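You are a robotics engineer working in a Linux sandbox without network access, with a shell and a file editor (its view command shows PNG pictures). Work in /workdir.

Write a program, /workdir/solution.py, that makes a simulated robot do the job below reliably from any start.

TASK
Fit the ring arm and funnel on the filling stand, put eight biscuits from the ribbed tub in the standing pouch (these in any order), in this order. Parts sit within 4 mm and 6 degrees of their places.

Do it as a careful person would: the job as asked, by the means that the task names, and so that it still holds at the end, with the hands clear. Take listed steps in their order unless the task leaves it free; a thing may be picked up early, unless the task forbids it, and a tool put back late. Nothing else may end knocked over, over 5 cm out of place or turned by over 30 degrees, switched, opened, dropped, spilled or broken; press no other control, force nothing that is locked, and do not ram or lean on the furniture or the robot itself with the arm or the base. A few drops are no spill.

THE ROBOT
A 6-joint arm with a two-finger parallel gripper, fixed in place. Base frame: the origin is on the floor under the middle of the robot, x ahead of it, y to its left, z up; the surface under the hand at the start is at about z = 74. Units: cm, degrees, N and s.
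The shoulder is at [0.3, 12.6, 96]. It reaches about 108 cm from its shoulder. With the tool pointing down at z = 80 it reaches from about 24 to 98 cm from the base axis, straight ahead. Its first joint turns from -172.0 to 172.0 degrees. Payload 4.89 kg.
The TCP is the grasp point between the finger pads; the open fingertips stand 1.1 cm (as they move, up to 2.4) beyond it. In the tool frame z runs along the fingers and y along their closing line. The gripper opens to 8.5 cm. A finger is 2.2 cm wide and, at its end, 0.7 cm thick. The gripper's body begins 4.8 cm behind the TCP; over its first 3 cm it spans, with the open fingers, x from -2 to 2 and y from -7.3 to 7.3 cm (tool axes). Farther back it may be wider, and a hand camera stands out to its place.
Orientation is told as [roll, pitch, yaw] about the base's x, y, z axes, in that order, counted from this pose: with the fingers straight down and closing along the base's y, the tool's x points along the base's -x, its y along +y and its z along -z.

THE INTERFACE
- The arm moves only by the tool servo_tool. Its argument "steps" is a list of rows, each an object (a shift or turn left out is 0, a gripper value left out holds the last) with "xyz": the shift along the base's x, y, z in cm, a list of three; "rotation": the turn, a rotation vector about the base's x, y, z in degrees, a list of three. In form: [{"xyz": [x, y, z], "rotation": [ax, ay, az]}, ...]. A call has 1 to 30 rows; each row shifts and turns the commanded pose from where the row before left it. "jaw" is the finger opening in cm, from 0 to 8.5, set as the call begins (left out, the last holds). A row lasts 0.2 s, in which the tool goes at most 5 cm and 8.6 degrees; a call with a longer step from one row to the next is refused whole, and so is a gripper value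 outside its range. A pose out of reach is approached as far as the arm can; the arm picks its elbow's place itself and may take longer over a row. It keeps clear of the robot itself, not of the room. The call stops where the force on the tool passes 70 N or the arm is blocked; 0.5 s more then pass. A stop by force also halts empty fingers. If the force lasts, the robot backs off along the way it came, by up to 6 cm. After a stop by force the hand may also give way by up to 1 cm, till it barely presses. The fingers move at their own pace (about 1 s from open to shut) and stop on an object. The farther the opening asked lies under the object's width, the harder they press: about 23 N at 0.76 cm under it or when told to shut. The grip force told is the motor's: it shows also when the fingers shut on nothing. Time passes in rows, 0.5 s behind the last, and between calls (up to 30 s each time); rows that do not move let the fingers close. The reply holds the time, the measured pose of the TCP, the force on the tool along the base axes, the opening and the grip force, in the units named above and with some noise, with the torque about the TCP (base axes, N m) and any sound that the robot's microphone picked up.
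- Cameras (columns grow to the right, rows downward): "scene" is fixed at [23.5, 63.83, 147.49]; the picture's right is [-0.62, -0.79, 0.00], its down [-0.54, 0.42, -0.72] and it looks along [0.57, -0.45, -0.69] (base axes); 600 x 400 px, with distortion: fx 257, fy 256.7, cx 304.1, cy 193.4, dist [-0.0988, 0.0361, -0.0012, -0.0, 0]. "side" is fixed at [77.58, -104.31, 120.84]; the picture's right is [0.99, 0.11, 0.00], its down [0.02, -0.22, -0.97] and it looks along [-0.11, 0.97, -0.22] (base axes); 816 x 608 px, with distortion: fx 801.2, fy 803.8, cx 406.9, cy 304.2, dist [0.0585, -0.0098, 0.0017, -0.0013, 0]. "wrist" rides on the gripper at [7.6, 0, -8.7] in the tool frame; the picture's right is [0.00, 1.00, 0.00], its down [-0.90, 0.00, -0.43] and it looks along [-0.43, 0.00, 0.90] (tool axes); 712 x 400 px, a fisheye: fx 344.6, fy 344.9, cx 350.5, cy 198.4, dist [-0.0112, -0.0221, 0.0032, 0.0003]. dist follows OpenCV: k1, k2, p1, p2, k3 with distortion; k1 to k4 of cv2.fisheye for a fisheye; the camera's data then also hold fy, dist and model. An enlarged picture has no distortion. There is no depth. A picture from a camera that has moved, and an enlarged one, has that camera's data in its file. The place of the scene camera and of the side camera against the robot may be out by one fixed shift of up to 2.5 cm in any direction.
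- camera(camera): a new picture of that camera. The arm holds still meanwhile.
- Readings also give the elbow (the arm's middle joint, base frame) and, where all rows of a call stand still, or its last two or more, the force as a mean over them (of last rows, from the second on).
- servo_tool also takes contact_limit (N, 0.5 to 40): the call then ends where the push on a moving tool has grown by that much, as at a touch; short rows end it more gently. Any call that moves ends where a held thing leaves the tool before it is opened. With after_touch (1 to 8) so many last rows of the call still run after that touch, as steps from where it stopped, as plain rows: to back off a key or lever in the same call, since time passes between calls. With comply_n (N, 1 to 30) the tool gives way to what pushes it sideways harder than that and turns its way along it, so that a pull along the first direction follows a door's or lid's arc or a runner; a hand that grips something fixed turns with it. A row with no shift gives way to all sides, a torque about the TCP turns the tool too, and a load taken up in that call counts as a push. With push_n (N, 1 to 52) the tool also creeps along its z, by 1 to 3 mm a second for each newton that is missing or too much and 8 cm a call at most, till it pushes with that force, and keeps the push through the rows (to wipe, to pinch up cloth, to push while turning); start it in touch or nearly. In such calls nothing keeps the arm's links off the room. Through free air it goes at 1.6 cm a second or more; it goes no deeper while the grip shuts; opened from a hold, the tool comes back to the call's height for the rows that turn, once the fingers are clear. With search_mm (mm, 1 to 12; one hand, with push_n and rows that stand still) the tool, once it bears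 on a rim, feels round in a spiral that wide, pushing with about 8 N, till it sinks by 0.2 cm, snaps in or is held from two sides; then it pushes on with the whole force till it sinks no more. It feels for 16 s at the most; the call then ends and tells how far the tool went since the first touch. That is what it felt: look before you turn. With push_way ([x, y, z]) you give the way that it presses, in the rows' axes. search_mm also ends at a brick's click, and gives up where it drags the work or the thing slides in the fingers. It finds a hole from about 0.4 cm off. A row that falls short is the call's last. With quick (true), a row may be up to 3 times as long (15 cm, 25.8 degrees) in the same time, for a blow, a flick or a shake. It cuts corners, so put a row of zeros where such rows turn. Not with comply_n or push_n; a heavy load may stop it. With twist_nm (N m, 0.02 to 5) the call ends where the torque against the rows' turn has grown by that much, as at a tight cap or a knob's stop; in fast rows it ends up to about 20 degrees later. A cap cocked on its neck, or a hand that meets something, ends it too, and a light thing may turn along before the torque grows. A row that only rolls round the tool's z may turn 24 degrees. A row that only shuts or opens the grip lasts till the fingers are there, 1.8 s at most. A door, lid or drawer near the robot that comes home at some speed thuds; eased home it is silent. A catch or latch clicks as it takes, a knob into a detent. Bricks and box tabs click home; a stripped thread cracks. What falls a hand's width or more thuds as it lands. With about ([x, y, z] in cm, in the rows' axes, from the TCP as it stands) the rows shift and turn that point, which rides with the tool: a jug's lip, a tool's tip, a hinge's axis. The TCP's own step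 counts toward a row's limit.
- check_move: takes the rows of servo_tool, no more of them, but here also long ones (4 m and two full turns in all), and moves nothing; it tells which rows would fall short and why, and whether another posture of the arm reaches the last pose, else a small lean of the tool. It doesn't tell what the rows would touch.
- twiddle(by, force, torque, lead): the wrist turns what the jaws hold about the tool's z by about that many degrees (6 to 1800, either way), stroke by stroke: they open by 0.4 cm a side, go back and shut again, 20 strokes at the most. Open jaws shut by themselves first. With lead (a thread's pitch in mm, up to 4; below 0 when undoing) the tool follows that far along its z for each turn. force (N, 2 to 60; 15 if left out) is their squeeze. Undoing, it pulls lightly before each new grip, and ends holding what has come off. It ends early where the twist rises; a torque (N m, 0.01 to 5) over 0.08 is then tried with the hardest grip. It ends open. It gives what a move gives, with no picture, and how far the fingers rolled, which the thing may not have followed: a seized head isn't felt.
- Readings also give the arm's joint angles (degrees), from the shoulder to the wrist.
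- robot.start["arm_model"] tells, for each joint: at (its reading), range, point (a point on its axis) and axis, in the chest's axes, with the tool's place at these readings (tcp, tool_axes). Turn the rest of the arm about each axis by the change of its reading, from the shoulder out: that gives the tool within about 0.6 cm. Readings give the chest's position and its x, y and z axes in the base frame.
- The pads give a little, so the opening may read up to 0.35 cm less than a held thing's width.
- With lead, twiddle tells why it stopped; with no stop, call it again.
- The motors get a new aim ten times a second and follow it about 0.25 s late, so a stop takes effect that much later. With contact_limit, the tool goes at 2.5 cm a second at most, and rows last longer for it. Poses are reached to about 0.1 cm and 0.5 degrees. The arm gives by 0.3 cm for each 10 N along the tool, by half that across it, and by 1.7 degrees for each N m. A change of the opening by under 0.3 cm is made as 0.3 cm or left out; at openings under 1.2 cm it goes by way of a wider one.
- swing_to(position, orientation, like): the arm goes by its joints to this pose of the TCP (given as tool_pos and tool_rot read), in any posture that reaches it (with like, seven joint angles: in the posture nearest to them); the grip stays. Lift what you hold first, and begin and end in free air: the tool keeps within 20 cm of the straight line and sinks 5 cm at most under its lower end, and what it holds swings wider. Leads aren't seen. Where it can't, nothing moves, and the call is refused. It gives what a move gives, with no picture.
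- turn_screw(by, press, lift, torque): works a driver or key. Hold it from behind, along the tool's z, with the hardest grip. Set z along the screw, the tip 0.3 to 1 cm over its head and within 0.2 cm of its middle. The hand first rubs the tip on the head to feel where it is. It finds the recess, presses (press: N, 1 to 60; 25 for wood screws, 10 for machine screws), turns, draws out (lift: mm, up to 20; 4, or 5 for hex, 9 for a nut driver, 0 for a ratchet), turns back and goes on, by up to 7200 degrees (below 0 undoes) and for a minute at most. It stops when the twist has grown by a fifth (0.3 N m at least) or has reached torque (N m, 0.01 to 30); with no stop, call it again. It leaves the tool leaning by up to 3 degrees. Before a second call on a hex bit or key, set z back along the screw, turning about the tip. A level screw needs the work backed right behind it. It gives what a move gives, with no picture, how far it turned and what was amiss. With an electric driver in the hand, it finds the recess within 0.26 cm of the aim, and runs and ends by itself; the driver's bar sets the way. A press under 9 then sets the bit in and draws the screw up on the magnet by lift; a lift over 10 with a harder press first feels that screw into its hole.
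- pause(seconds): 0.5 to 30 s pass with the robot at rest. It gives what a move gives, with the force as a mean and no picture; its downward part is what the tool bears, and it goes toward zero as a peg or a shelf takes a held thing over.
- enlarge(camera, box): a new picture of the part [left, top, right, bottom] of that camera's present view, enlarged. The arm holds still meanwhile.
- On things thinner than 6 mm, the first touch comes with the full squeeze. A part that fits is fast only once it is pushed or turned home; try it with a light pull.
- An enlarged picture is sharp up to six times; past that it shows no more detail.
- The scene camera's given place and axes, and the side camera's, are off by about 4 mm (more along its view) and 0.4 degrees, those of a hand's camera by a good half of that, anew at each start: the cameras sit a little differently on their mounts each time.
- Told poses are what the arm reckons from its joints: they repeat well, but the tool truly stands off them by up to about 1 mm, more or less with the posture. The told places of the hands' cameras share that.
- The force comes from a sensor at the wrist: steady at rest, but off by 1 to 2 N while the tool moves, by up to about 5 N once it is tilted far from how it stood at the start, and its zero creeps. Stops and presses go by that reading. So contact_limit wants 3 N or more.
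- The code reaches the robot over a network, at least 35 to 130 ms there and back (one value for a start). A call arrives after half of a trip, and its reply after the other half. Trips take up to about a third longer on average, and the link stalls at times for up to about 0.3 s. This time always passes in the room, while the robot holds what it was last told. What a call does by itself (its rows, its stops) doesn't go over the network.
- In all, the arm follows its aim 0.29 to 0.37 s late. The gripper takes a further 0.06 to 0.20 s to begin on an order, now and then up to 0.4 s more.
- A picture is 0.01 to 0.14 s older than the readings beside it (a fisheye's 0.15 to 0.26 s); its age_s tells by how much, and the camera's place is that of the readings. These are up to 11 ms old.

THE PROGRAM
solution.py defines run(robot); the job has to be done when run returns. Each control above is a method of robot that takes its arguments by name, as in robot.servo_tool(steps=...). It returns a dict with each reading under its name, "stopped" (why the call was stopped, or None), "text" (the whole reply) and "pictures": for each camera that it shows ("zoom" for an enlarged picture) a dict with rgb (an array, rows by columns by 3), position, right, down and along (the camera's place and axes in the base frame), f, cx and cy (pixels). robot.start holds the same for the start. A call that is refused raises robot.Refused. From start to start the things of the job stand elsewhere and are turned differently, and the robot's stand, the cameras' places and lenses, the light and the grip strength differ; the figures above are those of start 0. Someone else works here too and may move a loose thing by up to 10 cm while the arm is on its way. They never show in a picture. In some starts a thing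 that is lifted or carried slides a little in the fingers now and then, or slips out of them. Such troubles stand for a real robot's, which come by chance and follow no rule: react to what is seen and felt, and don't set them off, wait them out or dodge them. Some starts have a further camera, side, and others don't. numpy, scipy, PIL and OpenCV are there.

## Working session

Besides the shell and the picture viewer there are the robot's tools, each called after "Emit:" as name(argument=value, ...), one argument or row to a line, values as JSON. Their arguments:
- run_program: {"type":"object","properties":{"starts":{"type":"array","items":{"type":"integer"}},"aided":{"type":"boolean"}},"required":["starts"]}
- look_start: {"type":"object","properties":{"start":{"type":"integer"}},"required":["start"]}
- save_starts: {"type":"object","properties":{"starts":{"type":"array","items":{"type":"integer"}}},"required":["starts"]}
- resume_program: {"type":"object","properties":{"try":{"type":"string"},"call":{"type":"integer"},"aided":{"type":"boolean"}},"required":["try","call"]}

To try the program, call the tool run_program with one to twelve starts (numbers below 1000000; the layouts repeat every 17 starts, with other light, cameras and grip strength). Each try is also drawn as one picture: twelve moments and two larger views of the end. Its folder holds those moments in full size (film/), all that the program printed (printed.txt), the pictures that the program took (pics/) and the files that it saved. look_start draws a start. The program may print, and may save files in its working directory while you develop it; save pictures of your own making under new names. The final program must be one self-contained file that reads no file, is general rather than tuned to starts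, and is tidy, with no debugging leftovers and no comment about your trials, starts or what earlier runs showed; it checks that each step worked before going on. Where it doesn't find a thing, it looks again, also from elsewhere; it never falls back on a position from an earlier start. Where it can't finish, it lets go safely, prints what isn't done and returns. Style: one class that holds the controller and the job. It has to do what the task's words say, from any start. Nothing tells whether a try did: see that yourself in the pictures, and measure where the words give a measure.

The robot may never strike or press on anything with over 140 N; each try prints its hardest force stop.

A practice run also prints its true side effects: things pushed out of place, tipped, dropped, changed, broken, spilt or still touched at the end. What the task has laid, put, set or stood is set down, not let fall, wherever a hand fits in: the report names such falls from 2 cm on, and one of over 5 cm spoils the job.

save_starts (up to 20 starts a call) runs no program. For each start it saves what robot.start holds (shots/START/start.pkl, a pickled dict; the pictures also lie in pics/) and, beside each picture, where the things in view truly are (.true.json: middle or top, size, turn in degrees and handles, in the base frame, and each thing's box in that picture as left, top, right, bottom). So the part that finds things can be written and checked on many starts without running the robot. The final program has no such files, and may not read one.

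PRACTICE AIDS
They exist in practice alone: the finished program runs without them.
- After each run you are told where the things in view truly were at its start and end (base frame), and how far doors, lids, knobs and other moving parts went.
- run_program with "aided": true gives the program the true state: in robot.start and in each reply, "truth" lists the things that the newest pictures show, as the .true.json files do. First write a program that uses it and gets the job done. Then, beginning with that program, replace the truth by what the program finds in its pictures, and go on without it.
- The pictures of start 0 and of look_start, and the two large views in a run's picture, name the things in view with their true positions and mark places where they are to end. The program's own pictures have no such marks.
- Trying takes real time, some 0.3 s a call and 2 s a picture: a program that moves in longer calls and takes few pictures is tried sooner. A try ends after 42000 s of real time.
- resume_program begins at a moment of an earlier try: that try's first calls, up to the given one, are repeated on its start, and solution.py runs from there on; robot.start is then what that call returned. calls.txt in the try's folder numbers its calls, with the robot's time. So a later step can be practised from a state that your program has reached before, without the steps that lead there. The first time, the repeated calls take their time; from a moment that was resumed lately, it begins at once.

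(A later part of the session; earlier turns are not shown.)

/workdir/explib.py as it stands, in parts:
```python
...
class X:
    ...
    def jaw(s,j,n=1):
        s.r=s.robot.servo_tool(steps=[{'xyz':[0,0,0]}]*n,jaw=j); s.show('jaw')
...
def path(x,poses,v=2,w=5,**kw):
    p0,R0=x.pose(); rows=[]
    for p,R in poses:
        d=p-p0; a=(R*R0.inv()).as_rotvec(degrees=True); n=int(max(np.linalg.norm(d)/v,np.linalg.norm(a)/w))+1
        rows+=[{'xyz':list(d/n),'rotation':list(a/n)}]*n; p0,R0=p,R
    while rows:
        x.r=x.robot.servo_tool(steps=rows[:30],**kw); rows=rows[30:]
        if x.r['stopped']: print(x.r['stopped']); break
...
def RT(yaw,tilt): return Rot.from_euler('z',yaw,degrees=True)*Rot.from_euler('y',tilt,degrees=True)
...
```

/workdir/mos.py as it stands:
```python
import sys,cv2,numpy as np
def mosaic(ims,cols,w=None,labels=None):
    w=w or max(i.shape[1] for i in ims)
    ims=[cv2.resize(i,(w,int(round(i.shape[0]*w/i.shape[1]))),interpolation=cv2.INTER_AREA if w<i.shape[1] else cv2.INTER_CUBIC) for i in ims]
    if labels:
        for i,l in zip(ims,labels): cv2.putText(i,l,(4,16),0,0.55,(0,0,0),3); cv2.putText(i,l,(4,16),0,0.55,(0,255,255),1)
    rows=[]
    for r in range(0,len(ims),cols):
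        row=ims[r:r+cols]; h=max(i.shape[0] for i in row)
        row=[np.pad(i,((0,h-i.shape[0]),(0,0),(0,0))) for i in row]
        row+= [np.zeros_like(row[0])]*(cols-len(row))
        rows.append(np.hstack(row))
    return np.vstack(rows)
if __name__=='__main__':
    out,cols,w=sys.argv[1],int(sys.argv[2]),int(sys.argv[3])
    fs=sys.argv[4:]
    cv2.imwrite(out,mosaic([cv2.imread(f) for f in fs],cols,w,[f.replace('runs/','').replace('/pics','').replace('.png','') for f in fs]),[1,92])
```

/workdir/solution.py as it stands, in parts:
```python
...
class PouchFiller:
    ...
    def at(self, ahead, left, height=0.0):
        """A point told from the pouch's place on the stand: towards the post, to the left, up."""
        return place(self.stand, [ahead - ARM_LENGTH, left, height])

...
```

```bash
cd /workdir && cat explib.py | head -80; cat vt.py; tail -30 runs/027_start28/calls.txt | cut -c1-200
```

```text
import numpy as np, pickle, cv2
from scipy.spatial.transform import Rotation as Rot
HOME=np.diag([-1.,1.,-1.])
class X:
    def __init__(s,robot): s.robot=robot; s.r=robot.start; s.w=robot.start['pictures'].get('wrist'); s.truth=robot.start.get('truth')
    def pose(s): return np.array(s.r['tool_pos']),Rot.from_euler('xyz',s.r['tool_rot'],degrees=True)
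    def show(s,t=''):
        r=s.r; print(t,r['clock'],r['tool_pos'],r['tool_rot'],'F',r['contact_force'],r['wrist_torque'],'w',r['grip_width'],r['finger_force'],r['stopped'],[ (k,r[k]) for k in r if 'sound' in k or 'heard' in k])
    def go(s,p,rpy=None,v=4,w=8,**kw):
        p0,R0=s.pose()
        R1=R0 if rpy is None else (rpy if isinstance(rpy,Rot) else Rot.from_euler('xyz',rpy,degrees=True))
        d=np.array(p)-p0; a=(R1*R0.inv()).as_rotvec(degrees=True)
        n=int(max(np.linalg.norm(d)/v,np.linalg.norm(a)/w))+1
        rows=[{'xyz':list(d/n),'rotation':list(a/n)}]*n
        while rows:
            s.r=s.robot.servo_tool(steps=rows[:30],**kw); rows=rows[30:]
            if s.r['stopped']: break
        s.show('go')
    def jaw(s,j,n=1):
        s.r=s.robot.servo_tool(steps=[{'xyz':[0,0,0]}]*n,jaw=j); s.show('jaw')
    def zoom(s,cam,P,rad):
        P=np.array(P,float)
        if cam=='wrist':
            p,R=s.pose(); M=R.as_matrix()@HOME
            c=p+M@[7.6,0,-8.7]; A=np.array([M@[0,1,0],M@[-.9027,0,-.4302],M@[-.4302,0,.9027]])
            q=A@(P-c); th=np.arctan2(np.hypot(q[0],q[1]),q[2]); u=q[:2]/np.hypot(q[0],q[1])*th*344.6+[350.5,198.4]; h=rad/np.linalg.norm(q)*344.6; W,H=712,400
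        else:
            k=s.cams[cam]; q=np.array([k['right'],k['down'],k['along']])@(P-k['position']); u=q[:2]/q[2]*k['f']+[k['cx'],k['cy']]; h=rad/q[2]*k['f']; H,W=k['rgb'].shape[:2]
        box=[int(max(0,u[0]-h)),int(max(0,u[1]-h)),int(min(W,u[0]+h)),int(min(H,u[1]+h))]
        try:
            r=s.robot.enlarge(camera=cam,box=box)
        except s.robot.Refused as e:
            print('refused',box,e); return
        s.truth=r.get('truth')
        return r['pictures']['zoom']
    def view(s,P,yaw,dist,tilt=0,rad=None):
        # camera at dist from P, line of sight tilted by tilt from the vertical
        R=Rot.from_euler('z',yaw,degrees=True); t=np.radians(tilt)
        c=np.array(P)+R.apply([-np.sin(t)*dist,0,np.cos(t)*dist])
        s.go(c+R.apply([7.6,0,-8.7]),(0,0,yaw))
        if rad: return s.zoom('wrist',P,rad)
A=np.array([.7071,.7071,0]);B=np.array([-.7071,.7071,0]);Z=np.array([0,0,1.])
def report(x,C,tag,at=None,rad=12):
    x.zoom('side',C+[0,0,85] if at is None else at,rad)
    f=lambda p:[round(float(v),1) for v in ((np.array(p)-C)@A,(np.array(p)-C)@B,p[2])]
    s=''
    for t in x.truth:
        if t['name']=='standing pouch': pc=t['centre']; s=f"pouch {f(pc)} top {t['top_z']} {[f(c) for c in t['corners']]}"
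    if s: s+=' bis '+str([f(t['centre'])+[t['tilt']] for t in x.truth if t['name']=='biscuit' and np.hypot(*(np.array(t['centre'])-pc)[:2])<7])
    print(tag,'tcp',f(x.pose()[0]),'w',x.r['grip_width'],x.r['finger_force'],x.r.get('mean force',x.r['contact_force']),bool(x.r['stopped']),x.r.get('heard',''),s)
def path(x,poses,v=2,w=5,**kw):
    p0,R0=x.pose(); rows=[]
    for p,R in poses:
        d=p-p0; a=(R*R0.inv()).as_rotvec(degrees=True); n=int(max(np.linalg.norm(d)/v,np.linalg.norm(a)/w))+1
        rows+=[{'xyz':list(d/n),'rotation':list(a/n)}]*n; p0,R0=p,R
    while rows:
        x.r=x.robot.servo_tool(steps=rows[:30],**kw); rows=rows[30:]
        if x.r['stopped']: print(x.r['stopped']); break
def tiltpose(C,yaw,th,k=.82,d=4.5,r=3.2):
    Y=Rot.from_euler('z',yaw,degrees=True); P=Y*Rot.from_euler('y',-th,degrees=True); T=Y*Rot.from_euler('y',-th*k,degrees=True)
    return C+Y.apply([-r,0,0])+P.apply([r,0,15.5])+T.apply([0,0,-d]),T
def RT(yaw,tilt): return Rot.from_euler('z',yaw,degrees=True)*Rot.from_euler('y',tilt,degrees=True)
def U(deg): return np.array([np.cos(np.radians(deg)),np.sin(np.radians(deg)),0])
def lean(S,yaw,th,k=.75,d=4.0,r=3.2,up=0.0):
    Y=Rot.from_euler('z',yaw,degrees=True); P=RT(yaw,th); T=RT(yaw,th*k)
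    return S+Y.apply([r,0,0])+P.apply([-r-up*min(1,th/60),0,15.5])+T.apply([0,0,-d]),T
def rep(x,S,yaw,tag,cam='scene',wrist=True):
    x.zoom(cam,S+Z*7+U(yaw)*8,17)
    f=lambda p:[round(float(v),1) for v in ((np.array(p)-S)@U(yaw),(np.array(p)-S)@U(yaw+90),p[2]-74)]
    T=x.truth or []
    if wrist: T=x.robot.camera(camera='wrist')['truth']+T
    s=''; pc=None
    for t in T:
        if t['name']=='standing pouch': pc=t['centre']; s=f"pouch {f(pc)} top {t['top_z']-74:.1f} {[f(c) for c in t['corners']]}"
    if s: s+=' bis '+str(sorted({tuple(f(t['centre'])+[t['tilt']]) for t in T if t['name']=='biscuit' and np.hypot(*(np.array(t['centre'])-pc)[:2])<15}))
    print(tag,'tcp',f(x.pose()[0]),'w',x.r['grip_width'],bool(x.r['stopped']),x.r.get('heard',''),s)
def LP(S,Y,th,s,h,tau,r=3.2):
    return S+U(Y)*r+RT(Y,th).apply([-s,0,h]),RT(Y,tau)
def pouch_truth(x,Y):
    for t in x.robot.camera(camera='wrist')['truth']:
import glob,json,time
from lib import load,mosaic
exec(open('src/a_head.py').read())
exec('class V:\n    bias=np.zeros(6)\n'+open('src/c_vision.py').read())
np.set_printoptions(precision=2,suppress=True,linewidth=170)
def data(d):
    L=json.load(open(d+'/log.json'))[1:]; F=[f for f in sorted(glob.glob(d+'/pics/*.png')) if '/000_' not in f]
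    D={}; T={}
    for (tag,tr,_,_),f in zip(L,F):
        D[tag]=load(f); D[tag]['truth']=tr
        for t in tr:
            if t['name']=='biscuit': T.setdefault('biscuit',{})[tuple(t['centre'])]=t
            else: T.setdefault(t['name'],t)
    return D,T
DIRS=sorted(glob.glob('runs/02[34]_*'))
def show(v,p,model,pose,crop=True,pad=25):
    im=p['rgb'][:,:,::-1].copy(); u=v.project(p,place(pose,model[:,:3]))
    lo=np.maximum(u.min(0)-pad,0); hi=np.minimum(u.max(0)+pad,im.shape[1::-1]); c=(lo+hi)/2; s=max((hi-lo).max(),40)
    if not crop: c=np.array(im.shape[1::-1])/2; s=max(im.shape)
    k=480/s; im=cv2.warpAffine(im,np.array([[k,0,240-k*c[0]],[0,k,240-k*c[1]]]),(480,480))
    for q in (u-c)*k+240:
        if np.abs(q).max()<2e3: cv2.circle(im,(int(q[0]*4),int(q[1]*4)),6,(0,255,0),-1,cv2.LINE_AA,2)
    return im
def grid(ims,cols,w,f='v/a.jpg'):
    ims=[cv2.resize(i,(w,w),interpolation=cv2.INTER_AREA) for i in ims]; ims+=[ims[0]*0]*(-len(ims)%cols)
    cv2.imwrite(f,np.vstack([np.hstack(ims[i:i+cols]) for i in range(0,len(ims),cols)]))
def dims(v,sets,make,d0,ds,slack,calibrate=False,reach=.3):
    """joint fit of shape figures over several (pictures, pose) sets; alternating"""
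    out=[]
    for pics,pose,bias in sets:
        v.bias=bias; d=np.array(d0,float); x=np.r_[pose[:6],bias,d]; x0=np.r_[pose[:6],np.zeros(6) if calibrate else bias,d]; s=np.r_[slack,[.3*calibrate]*6,ds]; fr=s>0
        for it in (1,1,.6,.5):
            m=make(*x[12:]); M=[]
            for p in pics:
                idx=[]
                for i,row in enumerate(m):
                    pass
                eye=attitude(x).inv().apply(p['position']-x[:3]); sh=((eye-m[:,:3])*m[:,3:6]).sum(1)>0; loc=m[:,:3]-np.outer(sh*m[:,10],UP)
                l,px,n,_=v.edges(p,m,x[:6],reach*it,x[6:12]); idx=np.array([np.abs(loc-q).sum(1).argmin() for q in l],int); M.append((idx,sh,px,n))
            def f(z):
                x[fr]=z; m=make(*x[12:])
                return np.concatenate([(z-x0[fr])/s[fr]]+[((v.project(p,place(x,(m[:,:3]-np.outer(sh*m[:,10],UP))[idx]),x[6:12])-px)*n).sum(1) for p,(idx,sh,px,n) in zip(pics,M) if len(idx)])
            r=least_squares(f,x[fr],loss='soft_l1',max_nfev=15); x[fr]=r.x
        print(x[:6],x[6:12] if calibrate else '',x[12:],round(np.median(np.abs(r.fun)),2)); out.append(x.copy())
    print('median',np.median(out,0)[12:],'sd',np.std(out,0)[12:]); return out
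291 576.6 s servo_tool
292 583.3 s servo_tool
293 585.0 s servo_tool
294 586.1 s pause
295 586.2 s enlarge
296 588.1 s servo_tool
297 590.5 s servo_tool
298 591.8 s servo_tool
299 593.8 s servo_tool
300 595.3 s servo_tool
301 596.4 s pause
302 596.6 s enlarge
303 601.5 s servo_tool
304 603.1 s servo_tool
305 606.6 s servo_tool
306 611.1 s servo_tool
307 612.5 s servo_tool
308 613.8 s servo_tool
309 618.5 s servo_tool
310 619.6 s pause
311 619.8 s enlarge
312 623.0 s servo_tool
313 624.1 s pause
314 624.2 s enlarge
315 626.8 s servo_tool
316 627.9 s pause
317 628.0 s enlarge
318 631.2 s servo_tool
319 632.4 s pause
320 632.5 s enlarge
```

```bash
cd /workdir && tail -30 runs/026_start30/solution.py; cat runs/026_start30/printed.txt | cut -c1-220; python3 mos.py v/a.jpg 4 400 $(for s in 28 30 32; do ls runs/027_start$s/pics/*.png | tail -4; done)
```

```text
        if t['name']=='standing pouch':
            c=np.array(t['corners']); lo=c[np.argsort(c[:,2])[:2]]; d=lo[1]-lo[0]
            y=np.degrees(np.arctan2(d[1],d[0]))+90; y=Y+(y-Y+90)%180-90
            return np.r_[t['centre'][:2],74],(y if np.linalg.norm(d)>10 else Y),t['top_z']
BIS=[[88.0,-8.9],[83.9,-1.6],[90.2,-5.5],[82.5,-5.5],[80.2,-8.7],[86.8,1.3],[91.7,-1.8]]
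def fetch(x,b,S,Y):
    path(x,[(S+Z*35,RT(60,0)),(np.array([*b,109]),RT(-32,0)),(np.array([*b,83]),RT(-32,0))],v=4.5,w=8,jaw=2.2); x.go([*b,79.9],(0,0,-32),v=1)
    x.jaw(0); path(x,[(np.array([*b,109]),RT(-32,0)),(S+Z*35,RT(Y,0)),(S+Z*24,RT(Y,0))],v=4,w=8)
def pinchpose(P,Y,th,s,tau,h=15.5):
    T=RT(Y,tau)*Rot.from_euler('z',-90,degrees=True)
    return P+RT(Y,th).apply([-s,0,h-0.9])+T.apply([0,0,1.6]),T
def fetch2(x,b,C,end):
    W=[(C+A*8+B*20+Z*92,RT(90,0)),(C-A*10+B*13+Z*88,RT(45,0)),(C-A*14.5+Z*87,RT(45,0)),(C-A*12-B*13+Z*87,RT(30,0))]
    path(x,W+[(np.array([*b,87]),RT(-32,0)),(np.array([*b,83]),RT(-32,0))],v=4.5,w=8,jaw=2.2); x.go([*b,79.9],(0,0,-32),v=1)
    x.jaw(0); path(x,[(np.array([*b,87]),RT(-32,0))]+W[::-1]+end,v=4,w=8)
def flat_truth(x,Y):
    for t in x.robot.camera(camera='wrist')['truth']:
        if t['name']=='standing pouch':
            c=np.array(t['corners']); c=c[np.argsort(c@U(Y))]; b,m=c[:2].mean(0),c[2:].mean(0); d=m-b
            return np.r_[b[:2],74],np.degrees(np.arctan2(d[1],d[0]))
def run(robot):
    x=X(robot); x.show=lambda t='':None
    T=np.array([83.87,-.73,74]); R=RT(-54.49,0); at=lambda a,b,z:T+R.apply([a,b,z])
    def st(tag):
        r=x.r; print(tag,r['grip_width'],r['finger_force'],r['contact_force'],r.get('heard'),r['stopped'])
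    for (a,b),j in (((-3.3,-6.1),.35),((-3.1,-2.03),.25),((-4,2.03),.15),((-4.1,6.1),0)):
        path(x,[(at(a,b,9),R),(at(a,b,5.8),R)],v=1,jaw=2.8); x.jaw(j); st(f'jaw {j}'); x.r=robot.pause(seconds=.5); st(' ')
        path(x,[(at(a,b,9),R)],v=1); st('  up')
        print([t for t in robot.camera(camera='wrist')['truth'] if t['name']=='biscuit' and (t['centre'][2]>77 or len(t)>7)])
        path(x,[(at(a,b,5.9),R)],v=1); x.jaw(2.8); path(x,[(at(a,b,9),R)])
jaw 0.35 0.51 10.0 [-0.6, 0.8, 0.3] None None
  0.51 10.1 [-0.7, 1.0, 0.1] None None
  up 0.51 10.3 [-0.5, 1.0, -0.1] None None
[{'name': 'biscuit', 'centre': [77.3, -1.9, 79.5], 'size': [4.6, 4.0, 0.8], 'yaw': -56.0, 'tilt': 96, 'foot_top_z': [77.4, 81.7]}]
jaw 0.25 0.54 14.9 [-0.4, 1.3, 0.7] None None
  0.54 15.1 [-0.4, 1.4, 0.9] None None
  up 0.54 14.8 [0.0, 1.1, -0.1] None None
[{'name': 'biscuit', 'centre': [80.6, 0.4, 79.6], 'size': [4.8, 4.3, 0.8], 'yaw': -50.0, 'tilt': 95, 'foot_top_z': [77.3, 82.0]}]
jaw 0.15 0.44 37.3 [-0.4, 0.8, 0.2] None None
  0.41 36.8 [-0.2, 0.8, 0.3] None None
  up 0.41 37.0 [-0.5, 0.7, -0.2] None None
[{'name': 'biscuit', 'centre': [83.3, 3.5, 79.6], 'size': [4.2, 4.5, 0.7], 'yaw': -57.0, 'tilt': 94, 'foot_top_z': [76.7, 82.5]}]
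jaw 0 0.48 38.1 [-0.4, 0.7, 0.4] None None
  0.48 37.6 [-0.2, 0.7, 0.6] None None
  up 0.48 37.4 [0.2, 0.6, 0.6] None None
[{'name': 'biscuit', 'centre': [87.2, 5.0, 79.6], 'size': [4.8, 4.3, 0.8], 'yaw': -52.0, 'tilt': 93, 'foot_top_z': [77.2, 82.0]}]
```

View /workdir/v/a.jpg

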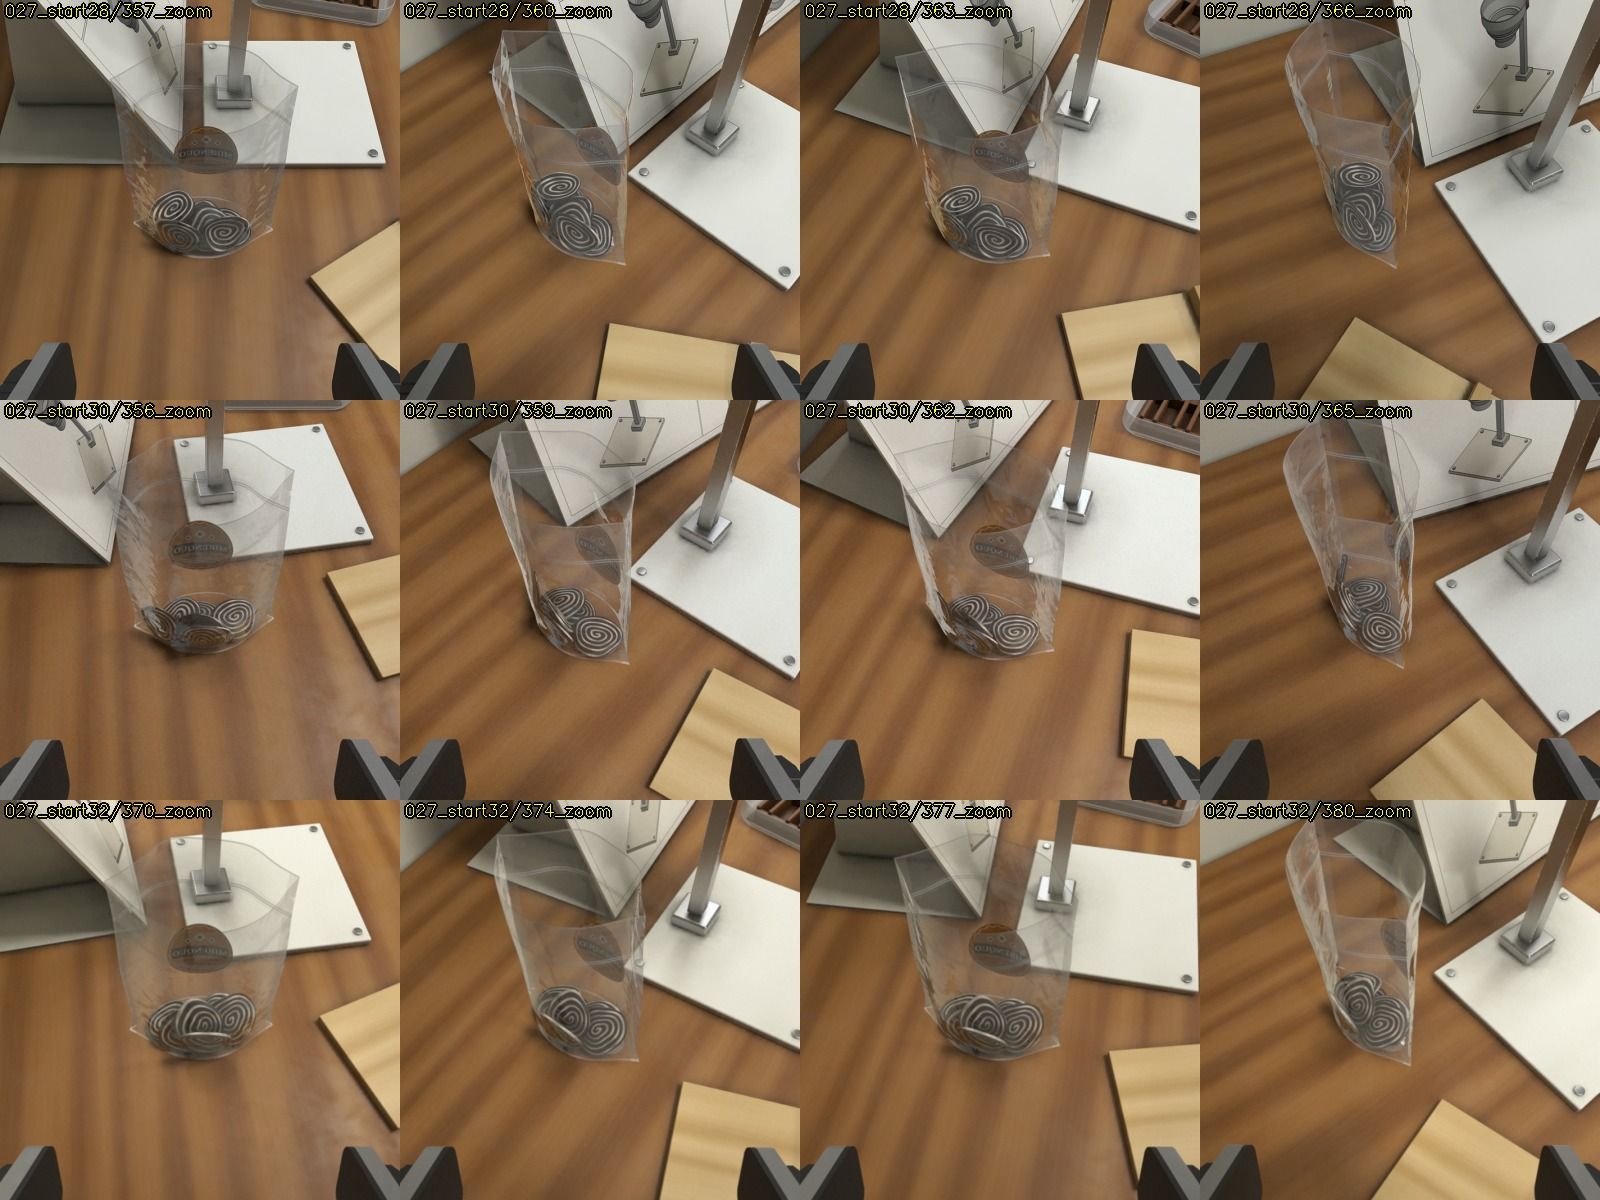

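```bash
cd /workdir && grep -n "GENTLE" runs/027_start30/solution.py; cat explib.py > solution.py; cat >> solution.py <<'E'
def run(robot):
    x=X(robot); x.show=lambda t='':None
    T=np.array([83.87,-.73,74]); R=RT(-54.49,0); at=lambda a,b,z:T+R.apply([a,b,z])
    for (a,b) in ((-3.3,-6.1),(-4,2.03)):
        path(x,[(at(a,b,9),R),(at(a,b,5.8),R)],v=1,jaw=2.8)
        out=[]
        for j in (.7,.6,.55,.5,.45,.4,.35,.3,.27,.25,.2):
            x.jaw(j); r1=x.r; r=robot.pause(seconds=.5); out.append(f"{j}: {r1['grip_width']}/{r1['finger_force']} {r['grip_width']}/{r['finger_force']} {r1.get('heard') or ''}")
            if j==.5: print(r1['text'])
            x.jaw(2.8)
        print(out)
        path(x,[(at(a,b,9),R)])
E
```

```text
124:GENTLE = 0.27                               # jaws told to shut would crack a biscuit
742:        self.grasp(GENTLE + 0.07, 1.1, GENTLE)
```

Emit:
resume_program(
  try="025_start30",
  call=90,
)

```text
start 30: the program ran to its end; ended at 254 s after 70 calls; force stops 0; side effects: fill biscuit broken; fill biscuit broken; fill pouch was pushed out of place; picture: runs/028_start30/film.png
truly, at the start (base frame, cm): ring arm middle [49.5, 20.6, 76.4], turned -27.0 degrees; wide funnel middle [71.5, 45.6, 78.3], turned 56.0 degrees; biscuit middle [80.5, -6.8, 76.3], turned -64.0 degrees; standing pouch middle [71.4, 16.3, 82.0]; biscuit middle [83.1, 3.3, 76.3], turned -64.0 degrees; biscuit middle [86.9, 4.9, 76.4], turned -53.0 degrees; biscuit middle [90.3, 0.2, 76.3], turned -64.0 degrees; biscuit middle [87.5, -2.7, 76.3], turned -53.0 degrees; biscuit middle [84.2, -5.0, 76.3], turned -53.0 degrees; biscuit middle [80.4, 0.3, 76.4], turned -53.0 degrees; biscuit middle [77.1, -1.9, 76.3], turned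 -53.0 degrees
truly, at the end (base frame, cm): ring arm middle [73.3, 18.1, 95.2], turned -45.0 degrees; wide funnel middle [71.4, 16.3, 95.2], turned 56.0 degrees; biscuit middle [80.5, -6.7, 76.3], turned -63.0 degrees; standing pouch middle [66.7, 42.8, 76.8]; biscuit middle [83.3, 3.6, 76.3], turned -51.0 degrees; biscuit middle [86.9, 5.0, 76.4], turned -52.0 degrees; biscuit middle [90.3, 0.3, 76.3], turned -63.0 degrees; biscuit middle [87.5, -2.6, 76.3], turned -53.0 degrees; biscuit middle [84.2, -5.0, 76.3], turned -53.0 degrees; biscuit middle [80.4, 0.3, 76.4], turned -52.0 degrees; biscuit middle [77.1, -1.9, 76.2], turned -53.0 degrees; ribbed tub middle [84.1, -0.9, 75.1], turned -54.0 degrees; leaflet middle [100.4, 24.8, 87.3], turned -56.0 degrees; ring rest middle [51.9, 21.9, 75.0], turned -38.0 degrees; tea towel middle [109.9, -28.7, 76.3], its own corners [[107.1, -17.1, 77.4], [100.3, -26.5, 74.1], [112.8, -32.5, 79.8], [121.2, -26.4, 74.5]], 26% lying open
clock: 176.7
tool_pos: [76.96, -1.53, 79.82]
tool_rot: [-0.1, 0.3, -54.6]
contact_force: [-0.7, 0.9, 0.2]
mean force: [-0.65, 0.75, 0.29]
wrist_torque: [-0.12, -0.1, 0.01]
grip_width: 0.51
finger_force: 2.7
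joint angles: [-12.2, 42.0, 0.0, 84.8, 126.5, 89.9, 42.4]
elbow: [33.99, -5.31, 127.62]
joints allow a turn about the tool's z of: [130.0, -210.0]
chest position: [0.0, -0.02, 95.99]
chest axes: [[1.0, 0.0, 0.0], [0.0, 1.0, 0.0], [0.0, 0.0, 1.0]]
['0.7: 0.71/0.2 0.71/0.0 ', '0.6: 0.61/0.1 0.61/0.1 ', '0.55: 0.65/0.0 0.65/0.1 ', '0.5: 0.51/2.7 0.51/2.7 ', '0.45: 0.51/6.8 0.51/6.6 ', '0.4: 0.51/6.9 0.51/6.6 ', '0.35: 0.44/37.1 0.41/36.8 ', '0.3: 0.41/12.6 0.41/12.9 ', '0.27: 0.41/12.1 0.41/12.4 ', '0.25: 0.41/12.8 0.41/12.7 ', '0.2: 0.37/36.6 0.37/36.6 ']
clock: 223.4
tool_pos: [83.24, 3.74, 79.86]
tool_rot: [-0.1, 0.2, -54.1]
contact_force: [-0.4, 0.6, 0.7]
mean force: [-0.36, 0.75, 0.51]
wrist_torque: [-0.12, -0.08, 0.01]
grip_width: 0.51
finger_force: 6.3
joint angles: [-7.2, 49.4, 0.0, 70.5, 119.7, 89.9, 46.8]
elbow: [38.1, -3.38, 123.61]
joints allow a turn about the tool's z of: [120.0, -220.0]
chest position: [0.0, -0.02, 95.99]
chest axes: [[1.0, 0.0, 0.0], [0.0, 1.0, 0.0], [0.0, 0.0, 1.0]]
['0.7: 0.82/0.0 0.82/0.1 ', '0.6: 0.61/0.1 0.61/0.0 ', '0.55: 0.61/0.1 0.61/0.1 ', '0.5: 0.51/6.3 0.51/6.6 ', '0.45: 0.51/6.9 0.51/6.0 ', '0.4: 0.51/6.6 0.51/6.4 ', '0.35: 0.44/36.9 0.41/36.9 ', '0.3: 0.41/12.8 0.41/12.8 ', '0.27: 0.41/12.5 0.41/12.3 ', '0.25: 0.41/12.3 0.41/12.7 ', '0.2: 0.41/37.4 0.41/36.4 ']
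```

```bash
cd /workdir && grep "^ tub" runs/027_start30/dbg.txt | cut -c1-130; cat explib.py > solution.py; cat >> solution.py <<'E'
def run(robot):
    x=X(robot); x.show=lambda t='':None
    T=np.array([83.87,-.73,74]); R=RT(-54.49,0); at=lambda a,b,z:T+R.apply([a,b,z])
    def series(js,pre=2.8):
        out=[]
        for j in js:
            x.jaw(pre); t=x.r['clock']; x.jaw(j); r1=x.r; out.append(f"{j}: {r1['grip_width']}/{r1['finger_force']} t{r1['clock']-t:.1f}")
        print(pre,out)
    series((.6,.55,.5,.48,.45,.42,.4,.38,.35,.3,.27,.25,.2,.15,.1,.05))
    series((.6,.5,.45,.4,.35,.3,.25,.2),1.5)
    for (a,b) in ((-3.1,-2.03),(-4.1,6.1),(-3.3,-6.1)):
        x.jaw(2.8); path(x,[(at(a,b,9),R),(at(a,b,5.8),R)],v=1)
        series((.5,.48,.45,.45,.42,.4,.4))
        series((.5,.45,.4),1.5)
        series((.38,.36,.35,.33,.3,.27,.25))
        x.jaw(2.8); path(x,[(at(a,b,9),R)])
E
```

```text
 tub [ 83.88  -0.73  74.     0.     0.   -54.47] 0.72 0.64 (-3.2, 6.1) 0.2
 tub [ 83.95  -0.78  74.     0.     0.   -54.73] 0.79 0.76 (-3.2, 2.03) -0.7
 tub [ 83.93  -0.77  74.     0.     0.   -54.65] 0.8 0.78 (-3.2, -2.03) 0.3
 tub [ 83.95  -0.73  74.     0.     0.   -54.  ] 0.76 0.67 (-3.2, -6.1) -0.1
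 tub [ 84.03  -0.94  74.     0.     0.   -54.34] 0.78 0.84 (3.2, 6.1) -0.8
 tub [ 84.06  -0.92  74.     0.     0.   -54.4 ] 0.7 0.9 (3.2, 2.03) 0.0
 tub [ 84.05  -0.91  74.     0.     0.   -54.34] 0.67 0.92 (3.2, -2.03) -0.2
 tub [ 84.06  -0.89  74.     0.     0.   -54.35] 0.73 0.81 (3.2, -6.1) -0.7
```

Emit:
resume_program(
  try="025_start30",
  call=90,
)

```text
start 30: the program ran to its end; ended at 381 s after 162 calls; force stops 0; side effects: fill biscuit broken; fill biscuit broken; fill pouch was pushed out of place; picture: runs/029_start30/film.png
truly, at the start (base frame, cm): ring arm middle [49.5, 20.6, 76.4], turned -27.0 degrees; wide funnel middle [71.5, 45.6, 78.3], turned 56.0 degrees; biscuit middle [80.5, -6.8, 76.3], turned -64.0 degrees; standing pouch middle [71.4, 16.3, 82.0]; biscuit middle [83.1, 3.3, 76.3], turned -64.0 degrees; biscuit middle [86.9, 4.9, 76.4], turned -53.0 degrees; biscuit middle [90.3, 0.2, 76.3], turned -64.0 degrees; biscuit middle [87.5, -2.7, 76.3], turned -53.0 degrees; biscuit middle [84.2, -5.0, 76.3], turned -53.0 degrees; biscuit middle [80.4, 0.3, 76.4], turned -53.0 degrees; biscuit middle [77.1, -1.9, 76.3], turned -53.0 degrees
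truly, at the end (base frame, cm): ring arm middle [73.3, 18.1, 95.2], turned -45.0 degrees; wide funnel middle [71.4, 16.3, 95.2], turned 56.0 degrees; biscuit middle [80.5, -6.7, 76.3], turned -64.0 degrees; standing pouch middle [66.7, 42.8, 76.8]; biscuit middle [83.1, 3.3, 76.3], turned -64.0 degrees; biscuit middle [87.0, 4.8, 76.4], turned -51.0 degrees; biscuit middle [90.3, 0.3, 76.3], turned -64.0 degrees; biscuit middle [87.5, -2.7, 76.3], turned -53.0 degrees; biscuit middle [84.2, -5.0, 76.3], turned -53.0 degrees; biscuit middle [80.4, 0.2, 76.4], turned -51.0 degrees; biscuit middle [77.1, -1.9, 76.2], turned -53.0 degrees; ribbed tub middle [84.1, -0.9, 75.1], turned -54.0 degrees; leaflet middle [100.4, 24.8, 87.3], turned -56.0 degrees; ring rest middle [51.9, 21.9, 75.0], turned -38.0 degrees; tea towel middle [109.9, -28.7, 76.3], its own corners [[107.1, -17.1, 77.4], [100.3, -26.5, 74.1], [112.8, -32.5, 79.8], [121.2, -26.4, 74.5]], 26% lying open
2.8 ['0.6: 0.51/0.0 t1.3', '0.55: 0.61/0.1 t1.3', '0.5: 0.44/0.1 t1.3', '0.48: 0.48/0.1 t1.3', '0.45: 0.41/0.1 t1.3', '0.42: 0.41/0.0 t1.3', '0.4: 0.41/0.0 t1.3', '0.38: 0.44/0.1 t1.4', '0.35: 0.27/0.0 t1.3', '0.3: 0.2/0.2 t1.3', '0.27: 0.2/0.1 t1.5', '0.25: 0.24/0.0 t1.3', '0.2: 0.27/0.0 t1.3', '0.15: 0.0/33.5 t1.3', '0.1: 0.0/33.2 t1.3', '0.05: 0.0/32.8 t1.5']
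1.5 ['0.6: 0.61/0.2 t1.1', '0.5: 0.41/0.0 t1.4', '0.45: 0.41/0.1 t1.3', '0.4: 0.41/0.1 t1.3', '0.35: 0.44/0.0 t1.3', '0.3: 0.27/0.0 t1.3', '0.25: 0.17/0.1 t1.1', '0.2: 0.14/0.1 t1.1']
2.8 ['0.5: 0.54/6.2 t1.3', '0.48: 0.54/7.2 t1.3', '0.45: 0.54/7.0 t1.3', '0.45: 0.54/6.8 t1.3', '0.42: 0.54/6.8 t1.3', '0.4: 0.54/6.6 t1.3', '0.4: 0.54/7.4 t1.3']
1.5 ['0.5: 0.61/0.1 t1.4', '0.45: 0.54/6.3 t1.1', '0.4: 0.54/7.5 t1.3']
2.8 ['0.38: 0.54/7.2 t1.3', '0.36: 0.48/37.9 t2.0', '0.35: 0.48/36.8 t2.0', '0.33: 0.48/37.3 t1.5', '0.3: 0.48/13.9 t1.5', '0.27: 0.48/13.8 t1.4', '0.25: 0.48/13.8 t1.3']
2.8 ['0.5: 0.61/0.1 t1.3', '0.48: 0.61/6.7 t1.3', '0.45: 0.61/7.0 t1.3', '0.45: 0.61/7.4 t1.3', '0.42: 0.61/7.1 t1.3', '0.4: 0.61/7.4 t1.3', '0.4: 0.61/7.0 t1.3']
1.5 ['0.5: 0.61/0.0 t1.3', '0.45: 0.61/6.8 t1.3', '0.4: 0.61/7.0 t1.1']
2.8 ['0.38: 0.61/7.5 t1.5', '0.36: 0.48/37.2 t1.9', '0.35: 0.44/37.6 t1.8', '0.33: 0.44/37.3 t1.9', '0.3: 0.44/12.8 t1.3', '0.27: 0.44/13.1 t1.3', '0.25: 0.44/12.9 t1.5']
2.8 ['0.5: 0.61/0.0 t1.4', '0.48: 0.51/7.0 t1.5', '0.45: 0.51/6.6 t1.3', '0.45: 0.51/6.8 t1.3', '0.42: 0.51/6.4 t1.3', '0.4: 0.51/6.6 t1.3', '0.4: 0.51/6.1 t1.5']
1.5 ['0.5: 0.61/0.0 t1.1', '0.45: 0.51/6.7 t1.1', '0.4: 0.51/6.7 t1.3']
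2.8 ['0.38: 0.51/7.0 t1.3', '0.36: 0.41/37.1 t1.9', '0.35: 0.37/35.9 t2.0', '0.33: 0.37/36.5 t1.7', '0.3: 0.37/12.4 t1.3', '0.27: 0.37/12.5 t1.3', '0.25: 0.37/12.4 t1.3']
```

```bash
cd /workdir && grep -vE "^ (tub|grasp)" runs/027_start33/dbg.txt | sed -n '14,200p' | cut -c1-100; echo; grep -vE "^ (tub|grasp)" runs/027_start42/dbg.txt | tail -22 | cut -c1-100; cat runs/027_start42/printed.txt; ls runs/027_start42/pics/*.png | tail -18 | xargs -n1 basename | tr '\n' ' '; python3 mos.py v/a.jpg 5 320 $(ls runs/027_start42/pics/*zoom.png | tail -15)
```

```text
 label [-0.19 -0.01  0.    0.    0.    2.28] 0.95 0.72
 label [ 0.13  1.07  0.5  -0.2  -8.98  9.38] 0.92 0.89
 lying [ 0.68 -0.12  2.4 ] [  0.04   0.   118.5 ] 0.82 0.6
 step put biscuit 1 in 151.1
 lying [ 0.72 -0.1   2.4 ] [  0.82   0.   118.48] 0.82 0.62
 lying [ 0.55 -0.17  2.4 ] [  0.74   0.   119.11] 0.82 0.65
 step tip the pouch 184.4
 lying [0.62 0.42 2.4 ] [  0.09   0.   116.69] 0.82 0.59
 step put biscuit 2 in 202.7
 lying [0.67 0.41 2.4 ] [  0.15   0.   116.82] 0.83 0.54
 lying [0.38 0.36 2.4 ] [  0.51   0.   117.03] 0.88 0.54
 step tip the pouch 235.7
 lying [0.44 0.27 2.4 ] [ -2.78   0.   118.18] 0.92 0.49
 step put biscuit 3 in 254.2
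 lying [0.47 0.3  2.4 ] [ -1.96   0.   118.11] 0.84 0.51
 lying [0.46 0.31 2.4 ] [  3.7    0.   117.01] 0.85 0.49
 step tip the pouch 287.0
 lying [0.76 0.24 2.4 ] [  8.44   0.   117.26] 0.77 0.55
 step put biscuit 4 in 305.5
 lying [0.85 0.22 2.4 ] [  9.62   0.   117.37] 0.78 0.61
 lying [0.55 0.13 2.4 ] [  9.93   0.   118.29] 0.85 0.57
 step tip the pouch 340.5
 lying [0.65 0.06 2.4 ] [ 12.19   0.   117.99] 0.71 0.59
 step put biscuit 5 in 359.1
 lying [0.81 0.15 2.4 ] [ 12.57   0.   117.06] 0.72 0.55
 lying [-3.25 -0.46  2.4 ] [ 12.9    0.   121.59] 0.7 0.5
 step tip the pouch 393.2
 lying [0.52 0.59 2.4 ] [  9.73   0.   114.81] 0.83 0.68
 step put biscuit 6 in 411.8
 lying [0.54 0.61 2.4 ] [  9.98   0.   114.63] 0.8 0.63
 lying [-4.69 -0.35  2.4 ] [ 12.62   0.   123.69] 0.74 0.57
 step tip the pouch 445.7
 lying [0.47 0.05 2.4 ] [ 13.69   0.   115.37] 0.75 0.58
 step put biscuit 7 in 465.0
 lying [0.47 0.04 2.4 ] [ 14.04   0.   115.37] 0.69 0.61
 lying [0.14 0.04 2.4 ] [ 13.76   0.   116.69] 0.72 0.64
 step tip the pouch 499.1
 lying [0.51 0.01 2.4 ] [ 13.26   0.   115.69] 0.69 0.47
 step put biscuit 8 in 517.4
 lying [ 0.44 -0.04  2.4 ] [ 14.59   0.   116.03] 0.71 0.57
 lying [0.31 0.01 2.4 ] [ 13.98   0.   114.79] 0.73 0.59
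 step stand the pouch up 550.3
 step put the pouch back 565.9

 label [  0.16  -0.95   0.     0.     0.   -14.68] 0.91 0.72
 label [ 0.72 -0.01  0.35  1.04 -7.67 -9.57] 0.94 0.78
 lying [ 0.71 -0.17  2.4 ] [ -4.18   0.   125.35] 0.86 0.6
 step put biscuit 1 in 169.2
 lying [ 0.77 -0.15  2.4 ] [ -1.69   0.   125.01] 0.86 0.59
 lying [ 0.51 -0.16  2.4 ] [ -3.15   0.   125.4 ] 0.88 0.64
 step tip the pouch 202.9
 lying [0.88 0.07 2.4 ] [ -0.77   0.   124.66] 0.84 0.58
 step put biscuit 2 in 222.0
 lying [0.9  0.06 2.4 ] [ -0.76   0.   124.67] 0.83 0.59
 lying [0.88 0.04 2.4 ] [ -0.62   0.   125.48] 0.82 0.6
 step tip the pouch 255.9
 lying [ 0.65 -0.26  2.4 ] [ -5.02   0.   125.88] 0.83 0.58
 step put biscuit 3 in 274.9
 lying [ 0.68 -0.25  2.4 ] [ -3.67   0.   125.68] 0.84 0.57
 lying [ 0.53 -0.3   2.4 ] [ -4.95   0.   126.54] 0.77 0.58
 step tip the pouch 309.2
 lying [0.76 0.35 2.4 ] [ -0.97   0.   123.83] 0.8 0.5
 step put biscuit 4 in 328.0
 lying [0.73 0.38 2.4 ] [ -0.61   0.   123.68] 0.87 0.5
 lying [ 6.88 -2.92  2.4 ] [ -7.07   0.   141.99] 0.37 0.25
 lying [15.82  3.83  2.4 ] [-3.18  0.   90.05] 0.29 0.23
fit the funnel: the part is no longer where it was seen
put biscuit 4 in: the lying pouch is not to be seen
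107_zoom.png 122_zoom.png 127_wrist.png 136_zoom.png 144_zoom.png 154_zoom.png 159_wrist.png 168_zoom.png 175_zoom.png 186_zoom.png 190_wrist.png 199_zoom.png 207_zoom.png 217_zoom.png 221_wrist.png 230_zoom.png 238_zoom.png 241_zoom.png 
```

View /workdir/v/a.jpg

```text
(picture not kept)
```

```bash
cd /workdir; python3 mos.py v/a.jpg 5 320 $(ls runs/027_start33/pics/*zoom.png | tail -22 | head -15)
```

```text
(no output)
```

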